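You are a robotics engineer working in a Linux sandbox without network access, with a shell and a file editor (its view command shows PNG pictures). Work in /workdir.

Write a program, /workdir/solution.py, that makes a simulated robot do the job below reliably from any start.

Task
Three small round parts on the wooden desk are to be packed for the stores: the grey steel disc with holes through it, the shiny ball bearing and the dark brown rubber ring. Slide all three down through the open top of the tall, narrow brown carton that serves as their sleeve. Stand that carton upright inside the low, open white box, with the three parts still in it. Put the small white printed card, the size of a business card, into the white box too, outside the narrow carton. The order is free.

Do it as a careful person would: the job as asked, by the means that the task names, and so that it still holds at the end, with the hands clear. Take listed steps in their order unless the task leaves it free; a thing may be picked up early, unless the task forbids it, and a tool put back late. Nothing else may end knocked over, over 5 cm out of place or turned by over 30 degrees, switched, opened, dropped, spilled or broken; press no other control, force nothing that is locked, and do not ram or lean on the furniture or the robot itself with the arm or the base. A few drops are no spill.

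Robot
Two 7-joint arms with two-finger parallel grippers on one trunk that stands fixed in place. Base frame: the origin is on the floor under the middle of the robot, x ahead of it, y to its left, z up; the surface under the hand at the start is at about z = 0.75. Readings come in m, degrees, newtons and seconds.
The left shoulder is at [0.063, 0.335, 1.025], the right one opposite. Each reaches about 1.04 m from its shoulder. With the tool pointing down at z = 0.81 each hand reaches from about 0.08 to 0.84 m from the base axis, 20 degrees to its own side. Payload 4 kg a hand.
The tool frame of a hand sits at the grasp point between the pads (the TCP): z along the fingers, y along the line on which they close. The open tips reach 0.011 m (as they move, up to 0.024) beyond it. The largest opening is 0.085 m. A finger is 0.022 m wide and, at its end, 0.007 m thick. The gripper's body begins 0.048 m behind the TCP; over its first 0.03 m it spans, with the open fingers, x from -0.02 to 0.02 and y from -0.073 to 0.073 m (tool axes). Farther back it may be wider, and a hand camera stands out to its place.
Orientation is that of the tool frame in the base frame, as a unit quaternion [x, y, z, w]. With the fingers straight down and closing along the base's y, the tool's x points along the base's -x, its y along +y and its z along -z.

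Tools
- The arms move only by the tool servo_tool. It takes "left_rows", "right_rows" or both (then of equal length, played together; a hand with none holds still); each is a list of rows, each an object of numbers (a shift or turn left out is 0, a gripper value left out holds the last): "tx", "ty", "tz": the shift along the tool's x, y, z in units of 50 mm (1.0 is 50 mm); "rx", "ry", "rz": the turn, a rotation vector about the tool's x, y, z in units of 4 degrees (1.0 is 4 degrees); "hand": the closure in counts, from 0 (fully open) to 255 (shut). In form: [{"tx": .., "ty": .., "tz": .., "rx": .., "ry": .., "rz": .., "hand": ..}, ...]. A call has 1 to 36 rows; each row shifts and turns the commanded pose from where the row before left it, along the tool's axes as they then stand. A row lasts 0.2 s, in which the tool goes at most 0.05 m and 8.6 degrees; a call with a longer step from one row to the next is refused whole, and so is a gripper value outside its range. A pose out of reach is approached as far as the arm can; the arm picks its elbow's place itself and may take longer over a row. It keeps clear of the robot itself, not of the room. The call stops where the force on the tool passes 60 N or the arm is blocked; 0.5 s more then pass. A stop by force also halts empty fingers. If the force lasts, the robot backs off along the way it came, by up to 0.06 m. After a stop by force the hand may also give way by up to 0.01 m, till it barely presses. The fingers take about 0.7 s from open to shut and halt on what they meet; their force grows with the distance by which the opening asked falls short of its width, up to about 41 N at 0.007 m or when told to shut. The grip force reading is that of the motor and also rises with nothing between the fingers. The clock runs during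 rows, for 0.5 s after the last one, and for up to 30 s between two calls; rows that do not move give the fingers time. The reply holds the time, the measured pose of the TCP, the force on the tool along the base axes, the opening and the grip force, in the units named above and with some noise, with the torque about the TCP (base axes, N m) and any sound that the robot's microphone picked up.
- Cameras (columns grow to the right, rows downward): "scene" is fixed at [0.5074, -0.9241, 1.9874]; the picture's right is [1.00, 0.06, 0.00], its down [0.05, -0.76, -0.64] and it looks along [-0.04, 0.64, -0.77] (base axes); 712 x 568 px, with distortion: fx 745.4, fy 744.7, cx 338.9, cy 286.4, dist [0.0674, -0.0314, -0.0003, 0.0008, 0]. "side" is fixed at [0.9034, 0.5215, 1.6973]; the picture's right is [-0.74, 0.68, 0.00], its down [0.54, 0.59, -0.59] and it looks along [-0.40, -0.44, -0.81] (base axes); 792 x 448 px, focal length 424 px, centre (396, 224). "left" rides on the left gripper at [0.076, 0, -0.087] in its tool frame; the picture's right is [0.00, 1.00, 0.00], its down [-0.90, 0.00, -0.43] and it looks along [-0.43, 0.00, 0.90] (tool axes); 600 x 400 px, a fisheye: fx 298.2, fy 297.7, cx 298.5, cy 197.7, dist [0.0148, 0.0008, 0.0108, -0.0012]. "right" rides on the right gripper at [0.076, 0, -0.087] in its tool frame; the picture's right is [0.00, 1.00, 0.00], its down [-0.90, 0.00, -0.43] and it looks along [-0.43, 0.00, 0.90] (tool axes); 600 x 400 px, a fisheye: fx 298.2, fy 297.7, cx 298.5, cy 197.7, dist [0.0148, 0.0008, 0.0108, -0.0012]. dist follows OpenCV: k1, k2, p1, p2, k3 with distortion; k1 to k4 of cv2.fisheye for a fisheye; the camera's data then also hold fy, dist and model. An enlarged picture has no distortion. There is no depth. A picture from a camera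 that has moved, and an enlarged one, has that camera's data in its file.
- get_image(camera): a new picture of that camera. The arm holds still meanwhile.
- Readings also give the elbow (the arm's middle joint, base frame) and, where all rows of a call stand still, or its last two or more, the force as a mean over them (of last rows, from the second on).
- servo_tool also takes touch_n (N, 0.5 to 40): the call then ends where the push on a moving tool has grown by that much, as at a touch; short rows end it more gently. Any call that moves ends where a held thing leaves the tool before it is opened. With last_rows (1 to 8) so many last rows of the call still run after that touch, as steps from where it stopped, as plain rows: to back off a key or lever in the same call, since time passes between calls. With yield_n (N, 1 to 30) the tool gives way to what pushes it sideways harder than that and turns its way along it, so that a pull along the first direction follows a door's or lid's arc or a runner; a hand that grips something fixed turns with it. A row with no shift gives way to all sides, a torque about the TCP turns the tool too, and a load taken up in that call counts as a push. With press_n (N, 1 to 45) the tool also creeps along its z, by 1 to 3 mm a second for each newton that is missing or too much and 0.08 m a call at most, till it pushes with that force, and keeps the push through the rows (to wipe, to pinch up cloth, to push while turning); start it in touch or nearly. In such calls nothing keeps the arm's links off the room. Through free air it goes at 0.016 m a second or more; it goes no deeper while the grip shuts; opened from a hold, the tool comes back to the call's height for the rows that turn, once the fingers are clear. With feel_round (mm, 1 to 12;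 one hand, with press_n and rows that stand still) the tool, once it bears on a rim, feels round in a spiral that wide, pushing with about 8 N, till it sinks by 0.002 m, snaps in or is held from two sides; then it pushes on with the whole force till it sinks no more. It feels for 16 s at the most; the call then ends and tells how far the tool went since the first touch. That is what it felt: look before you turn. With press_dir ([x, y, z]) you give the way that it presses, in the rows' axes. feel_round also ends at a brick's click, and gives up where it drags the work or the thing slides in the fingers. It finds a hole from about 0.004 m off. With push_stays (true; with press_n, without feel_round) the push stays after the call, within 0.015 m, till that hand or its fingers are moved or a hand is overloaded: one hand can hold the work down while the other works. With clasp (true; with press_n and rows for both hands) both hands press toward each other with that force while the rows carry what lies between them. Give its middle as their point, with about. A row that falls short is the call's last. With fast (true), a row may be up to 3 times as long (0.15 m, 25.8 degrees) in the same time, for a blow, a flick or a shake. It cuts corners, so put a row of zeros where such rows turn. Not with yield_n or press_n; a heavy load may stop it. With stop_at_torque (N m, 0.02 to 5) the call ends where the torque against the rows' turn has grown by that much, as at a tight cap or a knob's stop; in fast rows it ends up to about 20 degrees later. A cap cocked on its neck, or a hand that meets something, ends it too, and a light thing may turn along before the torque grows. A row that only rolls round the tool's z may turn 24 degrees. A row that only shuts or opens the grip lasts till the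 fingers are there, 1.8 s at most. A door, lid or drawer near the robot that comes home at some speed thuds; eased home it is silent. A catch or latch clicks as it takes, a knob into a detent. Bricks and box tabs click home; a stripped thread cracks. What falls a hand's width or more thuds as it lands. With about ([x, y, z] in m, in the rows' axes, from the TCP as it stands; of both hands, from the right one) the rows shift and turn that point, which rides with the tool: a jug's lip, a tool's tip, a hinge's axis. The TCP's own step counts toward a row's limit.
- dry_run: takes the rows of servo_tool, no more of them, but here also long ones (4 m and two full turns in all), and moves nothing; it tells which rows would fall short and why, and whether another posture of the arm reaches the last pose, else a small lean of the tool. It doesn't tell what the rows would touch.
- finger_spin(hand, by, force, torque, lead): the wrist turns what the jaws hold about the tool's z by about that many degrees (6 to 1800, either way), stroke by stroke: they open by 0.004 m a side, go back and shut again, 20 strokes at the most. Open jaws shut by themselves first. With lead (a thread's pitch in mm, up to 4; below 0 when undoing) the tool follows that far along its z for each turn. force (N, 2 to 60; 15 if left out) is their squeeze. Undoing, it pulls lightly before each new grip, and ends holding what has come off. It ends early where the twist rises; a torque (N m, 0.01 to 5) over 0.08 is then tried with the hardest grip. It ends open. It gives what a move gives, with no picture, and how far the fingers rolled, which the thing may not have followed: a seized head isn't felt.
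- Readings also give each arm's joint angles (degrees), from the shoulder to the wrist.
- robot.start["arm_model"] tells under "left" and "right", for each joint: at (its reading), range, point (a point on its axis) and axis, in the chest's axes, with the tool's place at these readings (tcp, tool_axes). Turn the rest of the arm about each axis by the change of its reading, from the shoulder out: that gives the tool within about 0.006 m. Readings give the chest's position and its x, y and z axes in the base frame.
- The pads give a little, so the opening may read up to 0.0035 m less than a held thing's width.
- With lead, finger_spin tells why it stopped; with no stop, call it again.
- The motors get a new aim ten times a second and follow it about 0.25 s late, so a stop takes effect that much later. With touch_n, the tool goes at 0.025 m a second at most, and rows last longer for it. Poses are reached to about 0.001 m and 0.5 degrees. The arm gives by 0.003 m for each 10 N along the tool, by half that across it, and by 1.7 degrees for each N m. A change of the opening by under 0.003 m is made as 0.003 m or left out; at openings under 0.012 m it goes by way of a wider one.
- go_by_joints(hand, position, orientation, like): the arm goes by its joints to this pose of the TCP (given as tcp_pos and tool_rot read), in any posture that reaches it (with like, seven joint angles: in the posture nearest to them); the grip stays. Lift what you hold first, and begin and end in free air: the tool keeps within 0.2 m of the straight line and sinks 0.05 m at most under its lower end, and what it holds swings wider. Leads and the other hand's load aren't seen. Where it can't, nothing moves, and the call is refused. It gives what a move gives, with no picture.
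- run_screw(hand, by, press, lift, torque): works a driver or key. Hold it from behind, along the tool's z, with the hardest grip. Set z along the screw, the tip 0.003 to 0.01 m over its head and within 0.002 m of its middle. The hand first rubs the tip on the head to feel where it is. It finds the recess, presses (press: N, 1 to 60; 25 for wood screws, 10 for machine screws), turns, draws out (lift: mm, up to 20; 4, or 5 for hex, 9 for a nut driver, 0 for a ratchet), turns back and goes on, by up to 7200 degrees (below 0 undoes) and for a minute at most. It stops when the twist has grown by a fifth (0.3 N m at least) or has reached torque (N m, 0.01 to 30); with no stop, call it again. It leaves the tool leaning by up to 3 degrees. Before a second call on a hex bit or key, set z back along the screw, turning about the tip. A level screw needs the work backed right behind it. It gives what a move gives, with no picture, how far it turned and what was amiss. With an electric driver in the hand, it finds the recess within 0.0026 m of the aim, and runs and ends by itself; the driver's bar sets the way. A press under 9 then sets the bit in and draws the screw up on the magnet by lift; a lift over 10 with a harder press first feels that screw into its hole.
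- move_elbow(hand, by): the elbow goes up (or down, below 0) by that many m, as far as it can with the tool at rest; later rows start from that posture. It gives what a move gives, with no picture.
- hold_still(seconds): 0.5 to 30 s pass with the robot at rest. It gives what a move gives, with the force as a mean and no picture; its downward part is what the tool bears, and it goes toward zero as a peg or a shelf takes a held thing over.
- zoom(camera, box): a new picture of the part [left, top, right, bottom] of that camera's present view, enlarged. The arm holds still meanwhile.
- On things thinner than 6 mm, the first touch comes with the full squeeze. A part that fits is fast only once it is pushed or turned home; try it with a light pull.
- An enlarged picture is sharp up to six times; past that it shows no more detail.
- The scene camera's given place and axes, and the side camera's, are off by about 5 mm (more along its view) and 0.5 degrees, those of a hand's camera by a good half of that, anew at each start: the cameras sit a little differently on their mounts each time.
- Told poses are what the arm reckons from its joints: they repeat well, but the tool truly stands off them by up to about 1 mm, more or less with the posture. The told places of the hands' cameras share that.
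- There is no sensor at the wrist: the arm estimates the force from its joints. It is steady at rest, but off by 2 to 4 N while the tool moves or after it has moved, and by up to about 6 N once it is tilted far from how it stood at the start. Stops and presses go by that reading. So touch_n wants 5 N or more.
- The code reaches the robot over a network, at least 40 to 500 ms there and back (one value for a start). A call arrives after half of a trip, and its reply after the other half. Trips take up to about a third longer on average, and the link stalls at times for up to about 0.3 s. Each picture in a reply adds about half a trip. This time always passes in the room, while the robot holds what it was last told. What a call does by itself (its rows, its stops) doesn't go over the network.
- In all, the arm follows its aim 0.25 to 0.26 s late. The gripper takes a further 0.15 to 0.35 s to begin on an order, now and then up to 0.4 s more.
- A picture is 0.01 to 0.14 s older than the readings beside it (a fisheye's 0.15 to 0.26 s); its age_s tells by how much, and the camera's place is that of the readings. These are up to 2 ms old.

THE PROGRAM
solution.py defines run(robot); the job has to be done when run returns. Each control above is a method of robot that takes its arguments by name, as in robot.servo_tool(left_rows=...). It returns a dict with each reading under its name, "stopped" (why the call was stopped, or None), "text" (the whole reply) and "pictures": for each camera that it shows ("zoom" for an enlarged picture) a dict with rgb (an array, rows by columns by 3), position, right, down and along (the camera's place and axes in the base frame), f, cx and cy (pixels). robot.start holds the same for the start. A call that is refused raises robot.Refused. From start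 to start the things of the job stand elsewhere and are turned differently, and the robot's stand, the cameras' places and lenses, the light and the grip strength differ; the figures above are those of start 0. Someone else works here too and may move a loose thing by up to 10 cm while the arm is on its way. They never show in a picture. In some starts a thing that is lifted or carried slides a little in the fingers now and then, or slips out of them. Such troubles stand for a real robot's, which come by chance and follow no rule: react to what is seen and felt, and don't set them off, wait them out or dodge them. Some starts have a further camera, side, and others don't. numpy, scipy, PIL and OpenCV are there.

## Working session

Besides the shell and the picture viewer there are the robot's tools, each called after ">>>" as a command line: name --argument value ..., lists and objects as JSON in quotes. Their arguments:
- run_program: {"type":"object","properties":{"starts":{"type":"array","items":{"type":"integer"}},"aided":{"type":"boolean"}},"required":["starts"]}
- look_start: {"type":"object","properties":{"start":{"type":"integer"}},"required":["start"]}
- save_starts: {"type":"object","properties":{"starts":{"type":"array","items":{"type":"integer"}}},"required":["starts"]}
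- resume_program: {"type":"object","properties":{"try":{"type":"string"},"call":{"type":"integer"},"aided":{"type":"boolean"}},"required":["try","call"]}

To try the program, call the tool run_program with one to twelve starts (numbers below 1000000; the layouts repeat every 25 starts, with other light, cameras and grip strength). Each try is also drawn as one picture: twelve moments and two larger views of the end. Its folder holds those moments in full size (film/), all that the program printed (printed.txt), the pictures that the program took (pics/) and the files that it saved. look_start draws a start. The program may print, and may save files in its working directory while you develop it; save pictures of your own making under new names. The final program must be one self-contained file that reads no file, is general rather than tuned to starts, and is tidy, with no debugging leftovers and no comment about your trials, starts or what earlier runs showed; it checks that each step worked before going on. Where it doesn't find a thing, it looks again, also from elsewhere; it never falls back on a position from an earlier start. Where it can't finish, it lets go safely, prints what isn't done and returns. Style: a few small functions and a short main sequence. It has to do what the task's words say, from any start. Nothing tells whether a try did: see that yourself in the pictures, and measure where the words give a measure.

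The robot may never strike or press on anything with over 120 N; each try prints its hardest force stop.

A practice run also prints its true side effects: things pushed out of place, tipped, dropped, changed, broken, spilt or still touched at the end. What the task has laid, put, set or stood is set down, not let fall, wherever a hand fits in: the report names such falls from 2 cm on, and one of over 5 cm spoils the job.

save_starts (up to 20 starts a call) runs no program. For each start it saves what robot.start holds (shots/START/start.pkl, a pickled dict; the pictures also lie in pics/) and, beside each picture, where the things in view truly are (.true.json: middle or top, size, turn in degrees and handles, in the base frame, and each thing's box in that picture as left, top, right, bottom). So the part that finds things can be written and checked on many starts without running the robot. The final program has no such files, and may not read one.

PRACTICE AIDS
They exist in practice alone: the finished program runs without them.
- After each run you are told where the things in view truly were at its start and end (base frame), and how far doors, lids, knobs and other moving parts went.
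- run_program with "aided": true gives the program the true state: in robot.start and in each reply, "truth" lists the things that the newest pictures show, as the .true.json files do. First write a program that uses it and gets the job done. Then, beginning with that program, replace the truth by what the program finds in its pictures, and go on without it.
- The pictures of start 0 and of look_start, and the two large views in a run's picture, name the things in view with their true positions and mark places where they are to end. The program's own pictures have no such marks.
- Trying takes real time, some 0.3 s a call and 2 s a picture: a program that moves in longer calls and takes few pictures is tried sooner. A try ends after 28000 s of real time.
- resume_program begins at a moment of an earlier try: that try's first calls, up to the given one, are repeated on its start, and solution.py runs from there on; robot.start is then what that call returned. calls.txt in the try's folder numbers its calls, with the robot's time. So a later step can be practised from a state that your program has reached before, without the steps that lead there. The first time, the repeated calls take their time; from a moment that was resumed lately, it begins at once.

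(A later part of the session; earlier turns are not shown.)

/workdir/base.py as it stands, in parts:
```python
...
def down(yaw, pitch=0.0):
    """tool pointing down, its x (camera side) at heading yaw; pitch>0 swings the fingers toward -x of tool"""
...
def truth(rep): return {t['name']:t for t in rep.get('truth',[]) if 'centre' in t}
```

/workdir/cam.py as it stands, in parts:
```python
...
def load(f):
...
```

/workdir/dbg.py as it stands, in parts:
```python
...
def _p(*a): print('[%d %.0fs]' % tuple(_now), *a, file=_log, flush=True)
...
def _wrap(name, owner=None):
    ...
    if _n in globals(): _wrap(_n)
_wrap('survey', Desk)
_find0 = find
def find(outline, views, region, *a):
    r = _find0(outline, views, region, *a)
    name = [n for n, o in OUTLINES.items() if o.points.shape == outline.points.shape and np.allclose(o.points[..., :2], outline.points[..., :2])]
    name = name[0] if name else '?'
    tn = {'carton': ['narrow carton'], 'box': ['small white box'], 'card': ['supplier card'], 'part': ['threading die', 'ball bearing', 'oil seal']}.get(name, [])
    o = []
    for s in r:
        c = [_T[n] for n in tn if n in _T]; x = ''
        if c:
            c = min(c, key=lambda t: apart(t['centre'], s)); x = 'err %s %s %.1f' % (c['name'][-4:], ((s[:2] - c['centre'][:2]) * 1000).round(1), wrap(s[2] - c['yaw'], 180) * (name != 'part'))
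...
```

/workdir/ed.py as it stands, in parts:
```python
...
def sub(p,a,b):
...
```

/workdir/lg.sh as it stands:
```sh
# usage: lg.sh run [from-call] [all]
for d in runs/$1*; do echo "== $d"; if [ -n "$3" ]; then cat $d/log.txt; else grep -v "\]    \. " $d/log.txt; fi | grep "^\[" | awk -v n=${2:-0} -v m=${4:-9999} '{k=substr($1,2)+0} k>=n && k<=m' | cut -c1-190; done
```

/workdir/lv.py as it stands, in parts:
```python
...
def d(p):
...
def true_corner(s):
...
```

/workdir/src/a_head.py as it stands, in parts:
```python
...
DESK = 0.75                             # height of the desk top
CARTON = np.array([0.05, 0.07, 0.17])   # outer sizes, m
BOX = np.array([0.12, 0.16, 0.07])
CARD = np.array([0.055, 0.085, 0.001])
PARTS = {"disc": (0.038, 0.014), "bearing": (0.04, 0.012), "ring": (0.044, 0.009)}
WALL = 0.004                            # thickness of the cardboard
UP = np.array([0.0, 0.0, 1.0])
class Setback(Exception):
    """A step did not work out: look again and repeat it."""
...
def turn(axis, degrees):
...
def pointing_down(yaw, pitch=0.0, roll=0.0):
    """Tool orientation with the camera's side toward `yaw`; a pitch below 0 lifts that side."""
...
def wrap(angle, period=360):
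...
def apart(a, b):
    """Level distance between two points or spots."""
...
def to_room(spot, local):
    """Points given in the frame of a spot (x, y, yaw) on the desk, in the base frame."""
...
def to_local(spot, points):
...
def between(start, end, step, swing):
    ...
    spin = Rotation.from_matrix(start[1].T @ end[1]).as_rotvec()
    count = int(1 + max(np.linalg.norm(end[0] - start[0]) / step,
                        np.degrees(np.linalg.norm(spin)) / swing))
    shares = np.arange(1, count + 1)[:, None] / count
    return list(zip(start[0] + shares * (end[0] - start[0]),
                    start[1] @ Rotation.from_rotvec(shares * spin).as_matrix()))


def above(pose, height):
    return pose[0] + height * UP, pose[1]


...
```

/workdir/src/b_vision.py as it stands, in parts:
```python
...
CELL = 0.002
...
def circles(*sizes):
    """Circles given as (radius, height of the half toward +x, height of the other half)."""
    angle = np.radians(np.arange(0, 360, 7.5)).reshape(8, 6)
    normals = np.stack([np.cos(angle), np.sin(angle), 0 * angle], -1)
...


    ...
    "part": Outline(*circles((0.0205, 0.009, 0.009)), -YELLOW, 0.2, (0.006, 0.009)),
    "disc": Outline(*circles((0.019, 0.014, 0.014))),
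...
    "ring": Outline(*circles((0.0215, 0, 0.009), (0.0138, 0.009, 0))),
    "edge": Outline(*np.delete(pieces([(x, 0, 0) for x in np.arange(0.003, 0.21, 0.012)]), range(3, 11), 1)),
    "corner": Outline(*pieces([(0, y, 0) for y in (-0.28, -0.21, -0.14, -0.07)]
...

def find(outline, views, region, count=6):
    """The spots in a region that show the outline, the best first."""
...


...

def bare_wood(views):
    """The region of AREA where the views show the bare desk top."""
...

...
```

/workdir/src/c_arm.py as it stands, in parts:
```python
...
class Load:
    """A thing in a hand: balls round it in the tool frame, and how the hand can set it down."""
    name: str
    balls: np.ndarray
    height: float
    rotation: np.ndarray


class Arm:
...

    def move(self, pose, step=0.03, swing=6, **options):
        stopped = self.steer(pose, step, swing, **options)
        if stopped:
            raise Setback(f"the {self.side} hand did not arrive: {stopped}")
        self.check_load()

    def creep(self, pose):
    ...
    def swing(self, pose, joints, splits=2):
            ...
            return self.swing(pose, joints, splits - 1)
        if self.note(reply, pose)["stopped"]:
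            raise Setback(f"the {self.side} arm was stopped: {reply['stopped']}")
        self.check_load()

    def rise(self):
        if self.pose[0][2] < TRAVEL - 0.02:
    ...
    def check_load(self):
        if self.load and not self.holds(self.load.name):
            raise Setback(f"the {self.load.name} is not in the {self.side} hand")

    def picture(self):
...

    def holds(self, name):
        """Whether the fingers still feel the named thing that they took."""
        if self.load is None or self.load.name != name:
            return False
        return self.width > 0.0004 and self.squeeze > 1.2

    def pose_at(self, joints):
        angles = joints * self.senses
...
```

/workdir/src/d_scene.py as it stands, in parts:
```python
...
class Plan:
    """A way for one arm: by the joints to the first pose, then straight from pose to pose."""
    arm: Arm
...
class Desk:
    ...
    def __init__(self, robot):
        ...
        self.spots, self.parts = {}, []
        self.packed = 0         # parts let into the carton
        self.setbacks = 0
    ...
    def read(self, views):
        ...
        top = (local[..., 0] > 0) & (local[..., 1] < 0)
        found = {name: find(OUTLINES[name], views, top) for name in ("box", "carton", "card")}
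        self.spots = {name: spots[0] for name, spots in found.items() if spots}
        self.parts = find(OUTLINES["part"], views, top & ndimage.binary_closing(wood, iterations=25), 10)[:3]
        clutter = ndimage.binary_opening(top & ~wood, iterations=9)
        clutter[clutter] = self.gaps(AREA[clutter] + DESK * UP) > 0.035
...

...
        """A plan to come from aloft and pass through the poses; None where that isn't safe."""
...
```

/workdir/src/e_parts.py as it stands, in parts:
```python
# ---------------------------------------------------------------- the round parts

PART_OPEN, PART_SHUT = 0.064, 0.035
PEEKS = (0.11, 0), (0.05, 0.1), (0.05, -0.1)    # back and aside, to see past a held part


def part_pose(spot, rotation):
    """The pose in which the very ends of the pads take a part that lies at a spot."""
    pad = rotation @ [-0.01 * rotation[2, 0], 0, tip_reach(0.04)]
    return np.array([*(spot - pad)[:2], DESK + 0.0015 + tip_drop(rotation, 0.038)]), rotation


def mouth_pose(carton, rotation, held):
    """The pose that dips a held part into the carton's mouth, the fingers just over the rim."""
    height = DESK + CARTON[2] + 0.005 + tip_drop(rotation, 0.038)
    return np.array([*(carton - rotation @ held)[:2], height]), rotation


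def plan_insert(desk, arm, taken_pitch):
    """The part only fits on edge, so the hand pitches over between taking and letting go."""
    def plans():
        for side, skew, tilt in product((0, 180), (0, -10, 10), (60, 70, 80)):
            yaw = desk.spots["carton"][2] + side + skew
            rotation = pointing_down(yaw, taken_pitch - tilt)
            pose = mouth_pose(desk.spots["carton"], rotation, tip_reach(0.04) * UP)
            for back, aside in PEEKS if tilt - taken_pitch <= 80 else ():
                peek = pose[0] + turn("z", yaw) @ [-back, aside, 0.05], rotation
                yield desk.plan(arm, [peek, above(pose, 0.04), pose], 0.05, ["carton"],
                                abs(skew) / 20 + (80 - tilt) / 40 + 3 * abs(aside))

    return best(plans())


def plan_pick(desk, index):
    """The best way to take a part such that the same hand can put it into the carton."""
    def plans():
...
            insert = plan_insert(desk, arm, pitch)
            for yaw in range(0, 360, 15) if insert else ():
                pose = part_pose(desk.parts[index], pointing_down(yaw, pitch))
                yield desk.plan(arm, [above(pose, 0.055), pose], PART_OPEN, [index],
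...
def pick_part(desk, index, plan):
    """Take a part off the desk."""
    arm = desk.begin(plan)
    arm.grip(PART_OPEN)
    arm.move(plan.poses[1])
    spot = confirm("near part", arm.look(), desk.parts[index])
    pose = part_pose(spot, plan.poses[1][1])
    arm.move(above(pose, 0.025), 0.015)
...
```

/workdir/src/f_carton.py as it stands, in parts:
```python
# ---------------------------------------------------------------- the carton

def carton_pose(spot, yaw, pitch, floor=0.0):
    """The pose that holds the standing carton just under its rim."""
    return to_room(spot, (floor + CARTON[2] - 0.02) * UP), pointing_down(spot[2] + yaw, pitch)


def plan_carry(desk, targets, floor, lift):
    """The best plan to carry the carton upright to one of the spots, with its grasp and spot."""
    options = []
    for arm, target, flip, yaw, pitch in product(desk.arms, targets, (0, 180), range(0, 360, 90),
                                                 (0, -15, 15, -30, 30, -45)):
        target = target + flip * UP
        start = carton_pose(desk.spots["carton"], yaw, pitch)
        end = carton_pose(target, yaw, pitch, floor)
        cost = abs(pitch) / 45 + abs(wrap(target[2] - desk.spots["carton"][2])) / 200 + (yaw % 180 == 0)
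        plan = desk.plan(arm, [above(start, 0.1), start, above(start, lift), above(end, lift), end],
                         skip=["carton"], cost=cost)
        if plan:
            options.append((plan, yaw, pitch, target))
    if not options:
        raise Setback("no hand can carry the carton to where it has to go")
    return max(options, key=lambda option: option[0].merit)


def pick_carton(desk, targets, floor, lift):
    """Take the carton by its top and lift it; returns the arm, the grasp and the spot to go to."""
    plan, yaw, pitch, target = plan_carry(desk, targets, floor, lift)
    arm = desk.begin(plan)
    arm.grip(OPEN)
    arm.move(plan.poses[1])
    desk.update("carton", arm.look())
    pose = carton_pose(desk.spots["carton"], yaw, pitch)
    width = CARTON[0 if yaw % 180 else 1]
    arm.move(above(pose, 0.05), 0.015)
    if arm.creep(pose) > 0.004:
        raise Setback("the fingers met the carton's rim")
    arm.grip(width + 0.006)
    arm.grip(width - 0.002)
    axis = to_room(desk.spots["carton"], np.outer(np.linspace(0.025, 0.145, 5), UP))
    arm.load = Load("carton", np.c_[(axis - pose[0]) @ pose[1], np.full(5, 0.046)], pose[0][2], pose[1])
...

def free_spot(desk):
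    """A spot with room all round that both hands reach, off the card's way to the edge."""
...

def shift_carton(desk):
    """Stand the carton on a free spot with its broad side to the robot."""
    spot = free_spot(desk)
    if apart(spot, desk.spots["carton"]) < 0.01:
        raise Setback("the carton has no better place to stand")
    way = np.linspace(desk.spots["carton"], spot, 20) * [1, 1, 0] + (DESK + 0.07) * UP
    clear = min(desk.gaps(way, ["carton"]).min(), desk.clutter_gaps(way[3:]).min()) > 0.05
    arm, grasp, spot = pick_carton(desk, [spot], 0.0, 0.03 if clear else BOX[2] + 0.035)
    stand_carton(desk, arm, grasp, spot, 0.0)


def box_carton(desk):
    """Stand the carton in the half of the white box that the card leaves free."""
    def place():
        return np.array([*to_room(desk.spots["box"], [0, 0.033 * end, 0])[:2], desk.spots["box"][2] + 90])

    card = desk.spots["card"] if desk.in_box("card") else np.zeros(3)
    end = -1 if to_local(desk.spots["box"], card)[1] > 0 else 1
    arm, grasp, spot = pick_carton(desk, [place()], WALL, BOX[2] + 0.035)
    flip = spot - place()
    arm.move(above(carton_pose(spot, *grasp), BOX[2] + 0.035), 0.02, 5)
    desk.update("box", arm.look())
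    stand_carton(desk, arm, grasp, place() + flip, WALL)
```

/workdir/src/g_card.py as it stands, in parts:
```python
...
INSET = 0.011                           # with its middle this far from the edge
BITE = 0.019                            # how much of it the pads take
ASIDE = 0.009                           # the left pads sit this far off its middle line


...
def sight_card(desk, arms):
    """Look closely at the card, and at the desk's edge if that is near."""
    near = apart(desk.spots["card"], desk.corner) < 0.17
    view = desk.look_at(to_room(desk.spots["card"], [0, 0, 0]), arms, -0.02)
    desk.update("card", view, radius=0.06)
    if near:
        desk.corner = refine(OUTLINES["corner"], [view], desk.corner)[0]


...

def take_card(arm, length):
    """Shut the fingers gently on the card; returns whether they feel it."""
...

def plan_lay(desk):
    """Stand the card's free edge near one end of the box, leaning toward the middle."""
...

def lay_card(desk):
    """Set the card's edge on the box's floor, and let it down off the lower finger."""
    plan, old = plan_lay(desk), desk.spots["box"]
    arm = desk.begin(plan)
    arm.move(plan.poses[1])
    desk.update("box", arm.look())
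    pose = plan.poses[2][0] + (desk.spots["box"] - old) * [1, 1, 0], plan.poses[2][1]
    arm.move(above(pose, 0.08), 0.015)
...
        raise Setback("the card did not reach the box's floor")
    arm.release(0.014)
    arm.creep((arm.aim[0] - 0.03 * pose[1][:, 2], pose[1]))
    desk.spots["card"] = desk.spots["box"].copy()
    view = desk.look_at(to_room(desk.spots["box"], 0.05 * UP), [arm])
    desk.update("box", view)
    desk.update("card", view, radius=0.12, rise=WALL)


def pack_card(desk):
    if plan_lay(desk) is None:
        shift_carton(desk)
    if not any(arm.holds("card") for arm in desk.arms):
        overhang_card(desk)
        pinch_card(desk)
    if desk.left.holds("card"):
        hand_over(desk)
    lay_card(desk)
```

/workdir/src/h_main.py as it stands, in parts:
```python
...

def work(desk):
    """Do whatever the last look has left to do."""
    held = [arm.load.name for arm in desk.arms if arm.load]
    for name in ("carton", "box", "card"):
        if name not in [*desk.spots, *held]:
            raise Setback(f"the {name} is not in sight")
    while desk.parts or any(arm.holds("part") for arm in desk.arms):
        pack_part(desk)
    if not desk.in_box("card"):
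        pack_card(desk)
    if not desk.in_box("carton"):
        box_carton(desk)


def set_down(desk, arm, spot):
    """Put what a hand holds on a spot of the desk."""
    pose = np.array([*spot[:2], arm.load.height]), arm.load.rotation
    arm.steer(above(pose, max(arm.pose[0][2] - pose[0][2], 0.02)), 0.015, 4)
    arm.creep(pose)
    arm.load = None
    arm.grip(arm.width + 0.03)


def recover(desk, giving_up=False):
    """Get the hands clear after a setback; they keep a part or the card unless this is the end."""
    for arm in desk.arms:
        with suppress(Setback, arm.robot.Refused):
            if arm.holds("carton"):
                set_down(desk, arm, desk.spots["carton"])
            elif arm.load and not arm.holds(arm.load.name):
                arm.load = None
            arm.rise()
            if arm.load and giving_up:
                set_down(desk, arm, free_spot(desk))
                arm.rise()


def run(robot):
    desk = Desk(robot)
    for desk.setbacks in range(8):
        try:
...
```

```bash
cd /workdir; for s in 54 56; do bash lg.sh 012_start$s 0 a | sed -n '/> hand_over/,/> box_carton/p' | grep -E "go_by|TRUTH|REFUSED|STOPPED" | sed -E 's/ f \[[^]]*\]//' | cut -c1-130; done; bash lg.sh 011_start51 268 a 279 | sed -E 's/ f \[[^]]*\]//' | cut -c1-130
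```

```text
[175 360s]       TRUTH supplier card [0.492, 0.467, 1.121] yaw 31.0 tilt 0  in left tool [-9.   1.2 50.8]
[175 360s] REFUSED go_by_joints it found no way there; nothing moved [   3.   25.    0.  130.   45.  -72. -107.]
[176 366s]    . go_by left 0 [0.6281, 0.4757, 1.1202] w 0.0007 18.1 q [-51  21 -38  82  -4  50 -45] 
[176 366s]       TRUTH supplier card [0.653, 0.461, 1.078] yaw 67.0 tilt 56  in left tool [-10.    0.5  50.2]
[177 374s]    . go_by left 0 [0.5928, 0.0999, 1.1199] w 0.0007 17.6 q [   0   26   -3  130   46  -71 -107] 
[177 374s]       TRUTH supplier card [0.622, 0.057, 1.119] yaw 45.0 tilt 0  in left tool [-9.9 -0.9 50.9]
[179 384s]    . go_by right 0 [0.5597, -0.011, 1.1201] w 0.0252 0.0 q [ 17  24  -3 132  27 -68 -99] 
[185 404s]    . go_by left 0 [0.3504, 0.6504, 1.1502] w 0.0248 0.0 q [-48   9   3  78  -4  83  21] 
[186 412s]    . go_by right 0 [0.6611, -0.3229, 1.1194] w 0.0007 17.4 q [ 27  19  46  86 -38  52 -46] 
[186 412s]       TRUTH supplier card [0.678, -0.313, 1.093] yaw 15.0 tilt 54  in right tool [-5.3  0.3 32.4]
[187 414s]       TRUTH supplier card [0.678, -0.313, 0.901] yaw 15.0 tilt 54  in right tool [-5.  -0.1 32.2]
[190 418s]       TRUTH supplier card [0.678, -0.315, 0.86] yaw 15.0 tilt 54  in right tool [-4.7  0.1 32.1]
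[191 422s]       TRUTH supplier card [0.677, -0.315, 0.78] yaw 15.0 tilt 54  in right tool [-4.7  0.4 32.3]
[192 424s]       TRUTH supplier card [0.675, -0.316, 0.775] yaw 15.0 tilt 50  in right tool [-4.4  5.  35.1]
[193 426s]       TRUTH supplier card [0.665, -0.318, 0.754] yaw 15.0 tilt 0  in right tool [-5.1 25.7 76.5]
[195 432s]    . go_by right 0 [0.5357, -0.3319, 1.1202] w 0.014 0.1 q [ 0 15  1 77  0 79  1] 
[278 519s]       TRUTH supplier card [0.549, 0.453, 1.12] yaw 31.0 tilt 0  in left tool [-8.7 -0.  47.9]
[278 519s] REFUSED go_by_joints it found no way there; nothing moved [   3.   26.    0.  129.   45.  -72. -108.]
[279 524s]    . go_by left 0 [0.6429, 0.4775, 1.12] w 0.0008 18.6 q [-42  20 -28  80  -6  49 -45] 
[279 524s]       TRUTH supplier card [0.666, 0.466, 1.079] yaw 68.0 tilt 57  in left tool [-9.4 -0.5 47.5]
[280 532s]    . go_by left 0 [0.5921, 0.1001, 1.1194] w 0.0008 18.8 q [   0   26   -3  129   46  -72 -107] 
[280 532s]       TRUTH supplier card [0.619, 0.06, 1.12] yaw 45.0 tilt 0  in left tool [-9.2  0.5 47.4]
[282 542s]    . go_by right 0 [0.5597, -0.0113, 1.1201] w 0.0244 0.1 q [ 17  24  -3 132  28 -68 -99] 
[288 560s]    . go_by left 0 [0.3502, 0.6501, 1.1498] w 0.0249 0.1 q [-50   9   1  78  -4  83  20] 
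[288 560s] REFUSED go_by_joints it found no way there; nothing moved [ -5.  20.   0.  78. -36.  74.  -6.]
[289 566s]    . go_by right 0 [0.7143, -0.2207, 1.1202] w 0.0008 18.7 q [  7  18  -2  90  -4  22 -55] 
[289 566s]       TRUTH supplier card [0.735, -0.21, 1.097] yaw 11.0 tilt 49  in right tool [-7.  -0.7 32.1]
[290 570s]    . go_by right 0 [0.5744, -0.2031, 1.1197] w 0.0008 18.5 q [ -7  20  -1  79 -36  74  -6] 
[290 570s]       TRUTH supplier card [0.574, -0.183, 1.094] yaw 70.0 tilt 54  in right tool [-7.  -0.  31.9]
[291 572s]       TRUTH supplier card [0.574, -0.183, 0.899] yaw 70.0 tilt 54  in right tool [-7.5  0.4 32.6]
[294 574s]       TRUTH supplier card [0.579, -0.184, 0.86] yaw 70.0 tilt 54  in right tool [-7.   0.3 32.3]
[295 579s]       TRUTH supplier card [0.578, -0.185, 0.78] yaw 70.0 tilt 54  in right tool [-6.9 -0.1 32. ]
[296 580s]       TRUTH supplier card [0.577, -0.187, 0.775] yaw 71.0 tilt 49  in right tool [-7.2  4.5 34.7]
[297 582s]       TRUTH supplier card [0.574, -0.196, 0.754] yaw 71.0 tilt 0  in right tool [-7.7 25.2 76.6]
[299 590s]    . go_by right 0 [0.5167, -0.2049, 1.1201] w 0.014 0.0 q [ 33  20   2  74  24  87 -92] 
== runs/011_start51
[268 453s]    . servo left 10 [0.483, 0.5403, 1.1197] w 0.0007 25.2 q [-92  61 -62  85 -38  79  22] 
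[268 453s]       TRUTH supplier card [0.503, 0.494, 1.12] yaw 33.0 tilt 0  in left tool [-8.8  0.3 49.7]
[269 457s]    . servo left 16 [0.5926, 0.0998, 1.119] w 0.0007 25.2 q [ -41   44  -64  128 -146   46  108] 
[269 457s]       TRUTH supplier card [0.622, 0.058, 1.122] yaw 45.0 tilt 0  in left tool [-8.6  3.2 50.4]
[270 458s]    . servo right 1 [0.3497, -0.6501, 1.1502] w 0.0244 0.0 q [-48   9   3  78  -4  83  21] 
[271 467s]    . go_by right 0 [0.5598, -0.0116, 1.12] w 0.0244 0.1 q [ 16  24  -3 132  28 -68 -99] 
[272 471s]    . servo right 15 [0.6025, 0.0307, 1.1196] w 0.0244 0.1 q [  21   29   -3  122   24  -62 -100] 
[273 472s]    . servo right 1 [0.6026, 0.0306, 1.1196] w 0.0126 0.0 q [  21   29   -3  122   24  -62 -100] 
[274 473s]    . servo right 1 [0.6026, 0.031, 1.1212] w 0.0007 25.9 q [  21   28   -3  122   24  -62 -100] 
[275 475s]    . servo left 1 [0.5924, 0.0996, 1.1197] w 0.0248 0.1 q [ -41   44  -63  128 -146   46  107] 
[276 477s]    . servo left 7 [0.5216, 0.1707, 1.1196] w 0.0248 0.0 q [ -62   43  -70  139 -134   46  102] 
[276 477s] > lay_card
[277 484s]    . go_by left 0 [0.3499, 0.6502, 1.1502] w 0.0248 0.2 q [-52   9  -2  78  -3  84  20] 
[277 484s] REFUSED go_by_joints it found no way there; nothing moved [31. 41.  0. 43. 32. 79. 25.]
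[278 490s]    . go_by right 0 [0.7579, 0.0029, 1.1204] w 0.0007 25.4 q [ 20  32 -10  74  22  20 -28] 
[278 490s]       TRUTH supplier card [0.779, 0.013, 1.097] yaw 23.0 tilt 83  in right tool [-5.7 -0.  32.6]
[279 494s]    . go_by right 0 [0.7213, -0.1221, 1.1193] w 0.0007 25.2 q [31 41  0 44 32 78 25] 
[279 494s]       TRUTH supplier card [0.735, -0.137, 1.093] yaw -31.0 tilt 126  in right tool [-5.5  0.3 32.7]
```

```bash
cd /workdir && cp -r src src_v1 && python3 - <<'E'
from ed import sub
sub('b','''    """Circles given as (radius, height of the half toward +x, height of the other half)."""
''','''    """Circles as (radius, height of the +x half, of the other half); a radius below 0 faces in."""
''')
sub('b','''    "disc": Outline(*circles((0.019, 0.014, 0.014))),
    "bearing": Outline(*circles((0.02, 0.012, 0.012), (0.0168, 0.012, 0.012), (0.0103, 0.012, 0.012))),
    "ring": Outline(*circles((0.0215, 0, 0.009), (0.0138, 0.009, 0))),
''','''    "bearing": Outline(*circles((-0.0168, 0.012, 0.012), (0.0103, 0.012, 0.012)), LIGHT, 0.2),
    "ring": Outline(*circles((0.0215, 0, 0.009), (0.0138, 0.009, 0)), None, 0.42),
    "disc": Outline(*circles((0.019, 0.014, 0.014)), None, 0.42),
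''')
sub('a','''PARTS = {"disc": (0.038, 0.014), "bearing": (0.04, 0.012), "ring": (0.044, 0.009)}
''','')
sub('b','''def bare_wood(views):''','''def confirm_part(view, expected):
    """The exact spot of the round part near an expected one, or None."""
    toward = view.eye - expected
    rough = np.array([*expected[:2], np.degrees(np.arctan2(toward[1], toward[0]))])
    for name in ("bearing", "ring", "disc"):
        spot, score = comb(OUTLINES[name], view, rough, (0.014, 0.014, 0))
        if score > SURE:
            return spot
    return None


def bare_wood(views):''')
sub('b','region, count=6)','region, count=12)')
sub('a','''def above(pose, height):
    return pose[0] + height * UP, pose[1]
''','''def through(poses):
    """The poses, with enough others between them to judge the way."""
    return poses[:1] + [pose for a, b in zip(poses, poses[1:]) for pose in between(a, b, 0.04, 20)]


def above(pose, height):
    return pose[0] + height * UP, pose[1]


def behind(pose, distance):
    """The pose drawn back along its fingers."""
    return pose[0] - distance * pose[1][:, 2], pose[1]


def at_height(pose, height):
    return above(pose, height - pose[0][2])
''')
# ---- arms
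sub('c','''balls round it in the tool frame, and how the hand can set it down."""
    name: str
    balls: np.ndarray
    height: float
    rotation: np.ndarray
''','''a pose in which to set it down, and balls round it in the tool frame."""
    name: str
    rest: tuple
    balls: tuple = ()
''')
sub('c','''    def move(self, pose, step=0.03, swing=6, **options):
        stopped = self.steer(pose, step, swing, **options)
        if stopped:
            raise Setback(f"the {self.side} hand did not arrive: {stopped}")
        self.check_load()
''','''    def move(self, pose, step=0.03, swing=6):
        stopped = self.steer(pose, step, swing)
        self.check_load()
        if stopped and "left the tool" in stopped:
            stopped = self.steer(pose, step, swing)
        if stopped:
            raise Setback(f"the {self.side} hand did not arrive: {stopped}")
''')
sub('c','''        if self.note(reply, pose)["stopped"]:
            raise Setback(f"the {self.side} arm was stopped: {reply['stopped']}")
        self.check_load()
''','''        self.note(reply, pose)
        self.check_load()
        if reply["stopped"]:
            raise Setback(f"the {self.side} arm was stopped: {reply['stopped']}")
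''')
sub('c','''        if self.load and not self.holds(self.load.name):
            raise Setback(f"the {self.load.name} is not in the {self.side} hand")
''','''        if self.load and not self.feels_something():
            name, self.load = self.load.name, None
            raise Setback(f"the {name} is not in the {self.side} hand")

    def feels_something(self):
        return self.width > 0.0004 and self.squeeze > 2
''')
sub('c','''    def holds(self, name):
        """Whether the fingers still feel the named thing that they took."""
        if self.load is None or self.load.name != name:
            return False
        return self.width > 0.0004 and self.squeeze > 1.2

''','')
sub('c','''    def pose_at(self, joints):''','''    def slack(self, joints):
        """For each posture, how far its joints stay from their stops and from a straight wrist."""
        slack = np.minimum(joints - self.limits[:, 0], self.limits[:, 1] - joints).min((0, 2))
        return np.minimum(slack, np.abs(joints[..., 5]).min(0) - 8)

    def can_follow(self, poses):
        """Whether the arm can go straight on through the poses from the posture that it has."""
        fan = self.postures(through([self.aim] + poses))
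        if fan is None:
            return False
        akin = np.abs(fan[0][0] - self.joints)[:, 4:].max(1) < 25
        return bool(np.any(self.slack(fan[0])[akin] > 12))

    def pose_at(self, joints):''')
# ---- desk
sub('d','''    """A way for one arm: by the joints to the first pose, then straight from pose to pose."""''','''    """Poses for one arm to pass through, and its joint angles aloft over the first of them."""''')
sub('d','''        self.packed = 0 ''','''        self.mirages = []       # spots where a close look showed no part
        self.packed = 0 ''')
sub('d','''        found = {name: find(OUTLINES[name], views, top) for name in ("box", "carton", "card")}
''','''        region = top & ndimage.binary_dilation(wood, iterations=40)
        found = {name: find(OUTLINES[name], views, region) for name in ("box", "carton", "card")}
''')
sub('d','''        self.parts = find(OUTLINES["part"], views, top & ndimage.binary_closing(wood, iterations=25), 10)[:3]
''','''        parts = find(OUTLINES["part"], views, top & ndimage.binary_closing(wood, iterations=25))
        self.parts = [part for part in parts if sum(apart(part, m) < 0.01 for m in self.mirages) < 2][:3]
''')
s=open('src/d_scene.py').read()
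s=s[:s.index('    def plan(self')]+'''    def clearance(self, way, width, skip=()):
        """How near a hand comes, on its way, to the known obstacles and to the other things."""
        balls = np.concatenate([placed(hand_balls(width), pose) for pose in way])
        return ((self.gaps(balls[:, :3], skip) - balls[:, 3]).min(),
                (self.clutter_gaps(balls[:, :3]) - balls[:, 3]).min())

    def plan(self, arm, poses, width=OPEN, skip=(), cost=0.0, like=None):
        """A plan to come from aloft and pass through the poses; None where that isn't safe."""
        corners = [arm.aloft(poses[0])] + poses
        if arm.postures(corners) is None:
            return None
        way = through(corners)
        gap, loose = self.clearance(way, width, skip)
        fan = arm.postures(way) if gap > 0.006 else None
        if fan is None:
            return None
        joints, elbows, swivel = fan
        wrists = np.array([behind(pose, HAND)[0] for pose in way])[:, None]
        links = np.array([elbows + share * (end - elbows) for end in (arm.shoulder, wrists)
                          for share in (0.1, 0.3, 0.5, 0.7)])
        slack = arm.slack(joints) * (self.gaps(links[:, ::2]).min((0, 1)) > 0.065)
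        change = (joints[0] - arm.joints) / 500 if like is None else (joints[0] - like) / 200
        ease = np.where(slack > 7, np.minimum(slack, 25) / 25 - np.abs(swivel) / 90
                        - np.abs(joints[0, :, 4]) / 400 - np.abs(change).max(1), -np.inf)
        if ease.max() == -np.inf:
            return None
        merit = ease.max() + 80 * min(gap, 0.025) + 100 * min(loose, 0.015) - cost
        variety = self.chance.uniform(0, min(0.3 * self.setbacks, 1))
        return Plan(arm, poses, joints[0, ease.argmax()], merit + variety)

    def park(self, arm):
        if not arm.parked:
            pose = np.array([0.35, arm.sign * 0.65, TRAVEL + 0.03]), pointing_down(arm.sign * 30, -10)
            arm.swing(pose, self.plan(arm, [pose]).joints)
            arm.parked = True

    def low_way(self, plan):
        """Poses that bring a loaded hand straight to a plan's start, as low as is safe; or none."""
        ends = plan.arm.aim, plan.poses[0]
        for height in np.linspace(max(end[0][2] for end in ends), TRAVEL, 8):
            way = [at_height(end, height) for end in ends]
            if min(self.clearance(through(way), plan.arm.width)) > 0.045:
                return way if plan.arm.can_follow(way + plan.poses) else []
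        return []

    def begin(self, plan, width=None, alone=True):
        """Clear the other arm away and go to the plan's first pose; returns the arm."""
        if plan is None:
            raise Setback("no safe way was found for the next move")
        arm = plan.arm
        if alone:
            self.park(self.left if arm is self.right else self.right)
        way = self.low_way(plan) if arm.load else []
        if not way:
            arm.swing(arm.aloft(plan.poses[0]), plan.joints)
        if width:
            arm.grip(width)
        for pose in way + plan.poses[:1]:
            arm.move(pose)
        return arm

    def look_at(self, point, arms, aside=0.0, lean=0.15):
        """A close view from above and a little from the robot's side, where the desk doesn't glare."""
        def plans():
            for arm, yaw, pitch, height in product(arms, range(-90, 91, 30), (-28, -15), (0.24, 0.32, 0.4)):
                rotation = pointing_down(yaw, pitch)
                eye = point + [-lean * height, aside, height]
                yield self.plan(arm, [(eye - rotation @ CAMERA, rotation)], arm.width,
                                cost=abs(yaw) / 200 + pitch / 10 + 6 * height + arm.parked)

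        return self.begin(best(plans())).look()

    def update(self, name, view, **options):
        self.spots[name] = confirm(name, view, self.spots[name], **options)


'''
open('src/d_scene.py','w').write(s)
sub('a','''    count = int(1 + max(np.linalg.norm(end[0] - start[0]) / step,
                        np.degrees(np.linalg.norm(spin)) / swing))
    shares = np.arange(1, count + 1)[:, None] / count
''','''    count = int(0.99 + max(np.linalg.norm(end[0] - start[0]) / step,
                           np.degrees(np.linalg.norm(spin)) / swing))
    shares = np.linspace(0, 1, count + 1)[:, None]
''')
sub('a','''as_matrix()))


def through''','''as_matrix()))[1:]


def through''')
open('src/e_parts.py','w').write('''# ---------------------------------------------------------------- the round parts

PART_OPEN, PART_SHUT = 0.064, 0.028
PEEKS = (0.11, 0), (0.06, 0.09), (0.06, -0.09)  # back and aside, to see past a held part


def part_pose(spot, rotation):
    """The pose in which the very ends of the pads take a part that lies at a spot."""
    pad = rotation @ [-0.014 * rotation[2, 0], 0, tip_reach(0.04)]
    return np.array([*(spot - pad)[:2], DESK + 0.0015 + tip_drop(rotation, 0.038)]), rotation


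def mouth_pose(carton, rotation, held):
    """The pose that dips a held part into the carton's mouth, the fingers just over the rim."""
    height = DESK + CARTON[2] + 0.006 + tip_drop(rotation, 0.038)
    return np.array([*(carton - rotation @ held)[:2], height]), rotation


def plan_insert(desk, arm, taken_pitch):
    """The part only fits on edge, so the hand pitches over between taking and letting go."""
    def plans():
        for side, skew, tilt in product((0, 180), (0, -10, 10), (60, 70, 80)):
            yaw = desk.spots["carton"][2] + side + skew
            rotation = pointing_down(yaw, taken_pitch - tilt)
            pose = mouth_pose(desk.spots["carton"], rotation, tip_reach(0.04) * UP)
            for back, aside in PEEKS if tilt - taken_pitch <= 80 else ():
                peek = pose[0] + turn("z", yaw) @ [-back, aside, 0.05], rotation
                yield desk.plan(arm, [peek, above(pose, 0.03), pose], 0.05, ["carton"],
                                abs(skew) / 20 + (80 - tilt) / 40 + 3 * abs(aside))

    return best(plans())


def plan_pick(desk):
    """The best way to take one of the parts such that the same hand can put it into the carton."""
    def plans():
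        for arm, pitch in product(desk.arms, range(-20, 31, 10)):
            insert = plan_insert(desk, arm, pitch)
            for index, yaw in product(range(len(desk.parts)), range(0, 360, 15)) if insert else ():
                pose = part_pose(desk.parts[index], pointing_down(yaw, pitch))
                yield desk.plan(arm, [above(pose, 0.055), pose], PART_OPEN, [index],
                                (pitch / 30) ** 2 - insert.merit, insert.joints)

    return best(plans())


def pick_part(desk, plan):
    """Take a part off the desk."""
    hover = plan.poses[0]
    desk.parts.sort(key=lambda part: apart(part, hover[0]))
    arm = desk.begin(plan, PART_OPEN)
    spot = confirm_part(arm.look(), desk.parts[0])
    if spot is None:
        desk.mirages.append(desk.parts[0])
        raise Setback("a part is not where it was expected")
    pose = part_pose(spot, hover[1])
    arm.move(above(pose, 0.025), 0.015)
    if arm.creep(pose) > 0.004:
        raise Setback("the fingers met something on the way down")
    arm.grip(PART_SHUT)
    held = (to_room(spot, 0.006 * UP) - arm.pose[0]) @ arm.pose[1] * [1, 0, 1]
    arm.load = Load("part", pose, [(*held, 0.026)])
    del desk.parts[0]
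    arm.move(hover, 0.015)


def insert_part(desk, arm):
    """Turn the held part on edge over the carton and let it slide in."""
    pitch = -np.degrees(np.arcsin(arm.load.rest[1][2, 0]))
    plan = plan_insert(desk, arm, round(pitch))
    desk.update("carton", desk.begin(plan).look())
    pose = mouth_pose(desk.spots["carton"], plan.poses[0][1], arm.load.balls[0][:3])
    arm.move(above(pose, 0.03), 0.02)
    if arm.creep(pose) > 0.004:
        arm.move(above(pose, 0.05), 0.01)
        raise Setback("the part did not enter the carton")
    arm.release(0.052)
    desk.packed += 1
    arm.move(above(pose, 0.04), 0.01)
    desk.update("carton", desk.look_at(to_room(desk.spots["carton"], 0.1 * UP), [arm]), radius=0.05)


def pack_part(desk):
    """Put the handiest part into the carton, or else move the carton out of the way."""
    plan = plan_pick(desk)
    if plan is None:
        return shift_carton(desk)
    pick_part(desk, plan)
    insert_part(desk, plan.arm)


''')
s=open('src/f_carton.py').read()
fs=s[s.index('def free_spot'):s.index('def shift_carton')]
open('src/f_carton.py','w').write('''# ---------------------------------------------------------------- the carton

OVER_BOX = BOX[2] + 0.025               # the lift that takes the carton over the white box's wall


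def carton_pose(spot, yaw, pitch, floor=0.0):
    """The pose that holds the standing carton just under its rim."""
    return to_room(spot, (floor + CARTON[2] - 0.02) * UP), pointing_down(spot[2] + yaw, pitch)


def plan_carry(desk, goal, lift):
    """The best plan to carry the carton upright to a spot, with its grasp and its turn there."""
    options = []
    for arm, flip, yaw, pitch in product(desk.arms, (0, 180), range(0, 360, 90), (0, -15, 15, -30, 30, -45)):
        target = goal + flip * UP
        start, end = (carton_pose(spot, yaw, pitch) for spot in (desk.spots["carton"], target))
        back = 0.12 if apart(goal, desk.spots["box"]) < BOX[0] / 2 else 0
        peek = end[0] + turn("z", target[2] + yaw) @ [-back, 0, lift], end[1]
        cost = (abs(pitch) / 45 + abs(wrap(target[2] - desk.spots["carton"][2])) / 200
                + (yaw % 180 == 0) + 4 * apart(start[0], peek[0])
                + 20 * max(0.08 - desk.clutter_gaps(peek[0][None] * [1, 1, 0])[0], 0))
        poses = [above(start, 0.1), start, above(start, lift), peek, above(end, lift), end]
        feet = np.array([position for position, _ in through(poses[2:5])]) - 0.1 * UP
        plan = desk.gaps(feet, ["carton"]).min() > 0.055 and desk.plan(arm, poses, OPEN, ["carton"], cost)
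        if plan:
            options.append((plan, (yaw, pitch), flip * UP))
    if not options:
        raise Setback("no hand can carry the carton to where it has to go")
    return max(options, key=lambda option: option[0].merit)


def pick_carton(desk, plan, grasp):
    """Take the carton by its top and carry it to where the plan looks ahead."""
    arm = desk.begin(plan, OPEN)
    desk.update("carton", arm.look())
    pose = carton_pose(desk.spots["carton"], *grasp)
    arm.move(above(pose, 0.05), 0.015)
    if arm.creep(pose) > 0.004:
        raise Setback("the fingers met the carton's rim")
    width = CARTON[0 if grasp[0] % 180 else 1]
    arm.grip(width + 0.006)
    arm.grip(width - 0.002)
    axis = to_room(desk.spots.pop("carton"), np.outer(np.linspace(0.025, 0.145, 5), UP))
    arm.load = Load("carton", pose, np.c_[(axis - pose[0]) @ pose[1], np.full(5, 0.046)])
    arm.check_load()
    arm.move(at_height(pose, plan.poses[3][0][2]), 0.015)
    arm.move(plan.poses[3], 0.025, 5)
    return arm


def stand_carton(desk, arm, grasp, spot, floor):
    """Lower the held carton till it stands, let go, and see that it stays upright there."""
    pose = carton_pose(spot, *grasp, floor)
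    hover = at_height(pose, arm.aim[0][2])
    arm.move(hover, 0.02, 4)
    if arm.creep(above(pose, -0.003)) > 0.03:
        arm.move(hover, 0.01)
        raise Setback("the carton came down on something")
    arm.release(OPEN)
    arm.move(above(pose, 0.1), 0.015)
    desk.spots["carton"] = spot
    desk.update("carton", arm.look(), rise=floor)


'''+fs+'''def shift_carton(desk):
    """Stand the carton on a free spot with its broad side to the robot."""
    spot = free_spot(desk)
    if apart(spot, desk.spots["carton"]) < 0.01:
        raise Setback("the carton has no better place to stand")
    way = np.linspace(desk.spots["carton"], spot, 20) * [1, 1, 0] + (DESK + 0.08) * UP
    clear = min(desk.gaps(way, ["carton"]).min(), desk.clutter_gaps(way[3:]).min()) > 0.06
    plan, grasp, flip = plan_carry(desk, spot, 0.03 if clear else OVER_BOX)
    stand_carton(desk, pick_carton(desk, plan, grasp), grasp, spot + flip, 0.0)


def box_carton(desk):
    """Stand the carton in the half of the white box that the card leaves free."""
    end = -np.copysign(0.033, to_local(desk.spots["box"], desk.spots["card"])[1])

    def place():
        return np.array([*to_room(desk.spots["box"], [0, end, 0])[:2], desk.spots["box"][2] + 90])

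    plan, grasp, flip = plan_carry(desk, place(), OVER_BOX)
    arm = pick_carton(desk, plan, grasp)
    desk.update("box", arm.look())
    stand_carton(desk, arm, grasp, place() + flip, WALL)


''')
sub('g','BITE = 0.019','BITE = 0.02 ')
sub('g','''    arm = desk.begin(plan)
    arm.grip(0.016)
    _, hover, start, finish = plan.poses
    arm.move(hover)
''','''    arm = desk.begin(plan, 0.016)
    _, start, finish = plan.poses
''')
sub('g','''    near = apart(desk.spots["card"], desk.corner) < 0.17
''','')
sub('g','''    if near:
        desk.corner = refine(OUTLINES["corner"], [view], desk.corner)[0]
''','''    if apart(desk.spots["card"], edge_spot(desk, INSET)) < 0.07:
        corner, score = comb(OUTLINES["edge"], view, desk.corner, (0, 0.013, 2))
        if score > SURE:
            desk.corner = corner
''')
s=open('src/g_card.py').read()
pl=s[s.index('def plan_lay'):s.index('def lay_card')]
s=s[:s.index('def take_card')]+'''def take_card(desk, arm, pose, length):
    """Creep round the card and shut the fingers gently on it; back off if they don't feel it."""
    before = arm.aim
    if arm.creep(pose) < 0.004:
        arm.grip(0.012)
        arm.grip(0)
    if not arm.feels_something() or arm.width > 0.004:
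        arm.grip(0.025)
        arm.move(before, 0.01)
        raise Setback(f"the {arm.side} hand missed the card")
    lean = pointing_down(0, 0, -30 * arm.sign)
    edge = to_room(free_spot(desk), 0.002 * UP), lean
    arm.load = Load("card", behind(edge, tip_reach(0) - BITE + length))


def pinch_card(desk):
    """Take the overhanging end by its faces with the left hand and lift the card in over the desk."""
    card = desk.spots["card"].copy()
    card[2] = desk.corner[2] + SLANT + wrap(card[2] - desk.corner[2] - SLANT, 180)
    pose = to_room(card, END_GRIP + CARD[2] * UP), level(card[2] - 90)
    before = behind(pose, 0.04)
    arm = desk.begin(desk.plan(desk.left, [above(before, 0.1), before, pose], 0.025), 0.025)
    arm.move(before, 0.015)
    take_card(desk, arm, pose, CARD[1])
    del desk.spots["card"]
    arm.move(above(pose, 0.015), 0.008)
    arm.move(above(behind(pose, -0.065), 0.08), 0.02)


def plan_hand_over(desk):
    """Plans for both hands to meet over bare desk, the card tilted up toward the right one."""
    options = []
    for x, y, yaw, height in product((0.17, 0.22), (0.2, 0.1, 0), (25, 40), (0.15, 0.22, 0.32)):
        middle = np.array([to_room(desk.corner, [x, y - desk.corner[1], 0])[0], y, DESK + height])
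        card = turn("ZY", (yaw, 55))
        offer = middle + card @ END_GRIP, card @ level(-90)
        take = middle + card @ SIDE_GRIP, card @ level(0) * [-1, -1, 1]
        pair = [desk.plan(desk.left, [offer, behind(offer, 0.08)], 0.025, cost=5 * height),
                desk.plan(desk.right, [behind(take, 0.045), take], 0.025)]
        if all(pair) and min(desk.clearance([offer, take], 0.025)) > 0.05:
            options.append(pair)
    if not options:
        raise Setback("the hands have no room to meet")
    return max(options, key=lambda pair: pair[0].merit + pair[1].merit)


def hand_over(desk):
    """Pass the card to the right hand, which takes it by a long side."""
    offer, take = plan_hand_over(desk)
    left = desk.begin(offer)
    take_card(desk, desk.begin(take, 0.025, alone=False), take.poses[1], CARD[0])
    left.release(0.025)
    left.move(offer.poses[1], 0.015)


'''+pl+'''def lay_card(desk):
    """Set the card's edge on the box's floor, and let it down off the lower finger."""
    plan, planned = plan_lay(desk), desk.spots["box"]
    arm = desk.begin(plan, alone=False)
    desk.update("box", arm.look())
    pose = plan.poses[1][0] + (desk.spots["box"] - planned) * [1, 1, 0], plan.poses[1][1]
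    arm.move(above(pose, 0.08), 0.015)
    if arm.creep(pose) > 0.015:
        arm.move(plan.poses[0], 0.015)
        raise Setback("the card did not reach the box's floor")
    arm.release(0.014)
    arm.creep(behind(arm.aim, 0.03))
    desk.spots["card"] = desk.spots["box"]
    view = desk.look_at(to_room(desk.spots["box"], 0.05 * UP), [arm])
    desk.update("box", view)
    desk.update("card", view, radius=0.12, rise=WALL)


def pack_card(desk):
    if plan_lay(desk) is None:
        shift_carton(desk)
    overhang_card(desk)
    pinch_card(desk)
    hand_over(desk)
    lay_card(desk)


'''
s=s.replace('''ASIDE = 0.009                           # the left pads sit this far off its middle line
''','''END_GRIP = np.array([0.009, CARD[1] / 2 - BITE + tip_reach(0), 0])      # TCPs in the card's frame
SIDE_GRIP = np.array([BITE - CARD[0] / 2 - tip_reach(0), -0.008, 0])
''')
open('src/g_card.py','w').write(s)
s=open('src/h_main.py').read()
s=s[:s.index('def work')]+'''def work(desk):
    """Do whatever the last look has left to do."""
    for name in ("carton", "box", "card"):
        if name not in desk.spots:
            raise Setback(f"the {name} is not in sight")
    while desk.parts:
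        pack_part(desk)
    if not desk.in_box("card"):
        pack_card(desk)
    if not desk.in_box("carton"):
        box_carton(desk)


def set_down(desk, arm):
    """Put what a hand holds back on the desk."""
    rest = arm.load.rest
    desk.begin(desk.plan(arm, [above(rest, 0.05), rest], arm.width))
    arm.creep(rest)
    arm.release(PART_OPEN if arm.load.name == "part" else arm.width + 0.02)
    arm.creep(behind(arm.aim, 0.03))


def clear_hands(desk):
    """Leave both hands empty and up in the air."""
    for arm in desk.arms:
        with suppress(Setback, arm.robot.Refused):
            if arm.load:
                set_down(desk, arm)
            arm.rise()


def run(robot):
    desk = Desk(robot)
    for desk.setbacks in range(6):
        try:
            desk.survey()
            if not undone(desk):
                print("Done.")
                return
            work(desk)
        except (Setback, robot.Refused) as trouble:
            print("Looking again:", trouble)
            clear_hands(desk)
    clear_hands(desk)
    print("Not done:", "; ".join(undone(desk)) or "the last look at the result")
'''
open('src/h_main.py','w').write(s)
sub('dbg.py',"_wrap('survey', Desk)","""_wrap('survey', Desk)
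_low0 = Desk.low_way
def _low(s, plan):
    w = _low0(s, plan); _p('LOWWAY', plan.arm.load.name, w and round(w[0][0][2] - DESK, 3)); return w
Desk.low_way = _low
_cp0 = confirm_part
def confirm_part(view, e):
    s = _cp0(view, e); c = [_T[n] for n in ('threading die', 'ball bearing', 'oil seal') if n in _T]; x = ''
    if c and s is not None:
        c = min(c, key=lambda t: apart(t['centre'], s)); x = 'err %s %s' % (c['name'][-4:], ((s[:2] - c['centre'][:2]) * 1000).round(1))
    _p('FIND near part 1', '' if s is None else str(s) + x); return s""")
E
bash mk.sh; cat > sim.py <<'E'
# planner-only dry simulation on true layouts, optionally with one thing displaced
import sys
from lv import *
import lv
G=lv.__dict__
D0=desk('012_start54'); C0=true_corner(54)
class Ref(Exception): pass
def simulate(s,seed=None,verbose=False):
    T=truth(s); W={n:np.array([*T[n]['centre'][:2],T[n]['yaw']]) for n in ('narrow carton','small white box','supplier card','threading die','ball bearing','oil seal')}
    D=Desk(types.SimpleNamespace(start=start(s),Refused=Ref)); D.corner=true_corner(s); log=[]
    D.room=ndimage.map_coordinates(D0.room,np.moveaxis((to_room(C0,to_local(D.corner,AREA))-AREA[0,0])/CELL,-1,0)[:2],order=1,mode='nearest')
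    rad=dict(zip(W,(.04,.085,.045,.022,.022,.022)))
    if seed is not None:
        rng=np.random.default_rng(seed*100+s)
        while 1:
            n=rng.choice(list(W)); p=W[n]+turn('z',rng.uniform(0,360))@[rng.uniform(.04,.1),0,0]+[0,0,rng.uniform(-20,20)]
            if all(apart(p,W[m])>rad[n]+rad[m]+.01 for m in W if m!=n) and to_local(D.corner,p)[0]>rad[n] and D.clutter_gaps(p[None]*[1,1,0])[0]>rad[n]: W[n]=p; log.append('moved '+n[-6:]); break
    D.spots=dict(zip(('carton','box','card'),W.values())); D.parts=list(W.values())[3:]
    def steer(a,pose,*x,**k):
        f=a.postures(through([a.aim,pose]))
        if f is None: log.append('UNREACH')
        else:
            i=np.abs(f[0][0]-a.joints).max(1).argmin(); a.joints=f[0][-1,i]
        a.aim=a.pose=pose; a.parked=False
    def swing(a,pose,j,*x):
        if a.load: log.append('swing-'+a.load.name)
        a.aim=a.pose=pose; a.joints=j; a.parked=False
    def grip(a,w): a.width=max(w,.001); a.squeeze=10
    Arm.steer=steer; Arm.swing=swing; Arm.grip=grip; Arm.look=lambda a:None; Arm.play=lambda *a,**k:None
    G['confirm']=lambda n,v,e,**k:e; G['confirm_part']=lambda v,e:e; G['comb']=lambda *a:(0,0)
    sc=G.setdefault('sc0',G['shift_carton']); G['shift_carton']=lambda d,*a:(log.append('shift%d'%len(d.parts)),sc(d,*a))
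    ps=G.setdefault('ps0',G['slide_card']); G['slide_card']=lambda d,*a:(log.append('s'),ps(d,*a))
    pp=G.setdefault('pp0',G['pick_part']); G['pick_part']=lambda d,p:(log.append('%s%.0f'%(p.arm.side[0],-np.degrees(np.arcsin(p.poses[0][1][2,0])))),pp(d,p))
    b0=G.setdefault('b0',Desk.begin)
    def begin(d,p,*a,**k):
        if p and d.clearance(through(p.poses),a[0] if a else p.arm.width)[1]<0: log.append('clutter%.0f'%(1000*d.clearance(through(p.poses),a[0] if a else p.arm.width)[1]))
        return b0(d,p,*a,**k)
    Desk.begin=begin; t=time.time()
    try: G['work'](D)
    except Setback as e:
        import traceback; log.append('FAIL %s %s'%([f.name for f in traceback.extract_tb(e.__traceback__)][2:],e)); log.append(str(D.spots)+str(D.parts))
    print(s,seed,'%.0fs'%(time.time()-t),*log,flush=True); return D
if __name__=='__main__':
    for seed in sys.argv[1:]:
        for s in range(25): simulate(s,None if seed=='n' else int(seed))
E
python3 sim.py n
```

```text
0 None 3s r10 r10 r30 s s s
1 None 4s l10 l10 swing-part shift1 l20 swing-part s s s
2 None 5s r10 r-0 r20 s s s
3 None 3s l20 swing-part l20 shift1 l20 swing-part s s s
4 None 4s l10 swing-part l10 l10 s s s
5 None 3s l20 swing-part r10 r30 swing-part s s s
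6 None 3s l10 l30 swing-part l-0 s s s
7 None 5s l10 r-0 l-10 s s s swing-card
8 None 4s l10 l10 l30 s s s
9 None 3s l10 l10 swing-part shift1 r10 swing-part s s s
10 None 2s l20 swing-part r10 r30 clutter-5 s s s
11 None 5s r10 r10 swing-part r-0 s s s
12 None 3s r20 r20 r10 s s s
13 None 3s r20 r20 l10 swing-part s s s
14 None 4s l10 r10 r10 s s s
15 None 4s r10 r10 swing-part r10 swing-part s s s
16 None 5s r10 l-0 r10 s s s
17 None 4s l10 r10 swing-part l30 s s s
18 None 3s l10 l10 swing-part l30 swing-part s s s swing-card
19 None 3s r10 r20 swing-part r10 swing-part s s s swing-card
20 None 3s l10 l10 l30 swing-part s s s
21 None 4s shift3 UNREACH l10 l20 r-10 s s s
22 None 4s r10 swing-part l-0 swing-part shift1 r30 swing-part s s s swing-card
23 None 3s l10 l10 r30 swing-part s s s
24 None 3s l20 swing-part l20 swing-part l20 s s s
```

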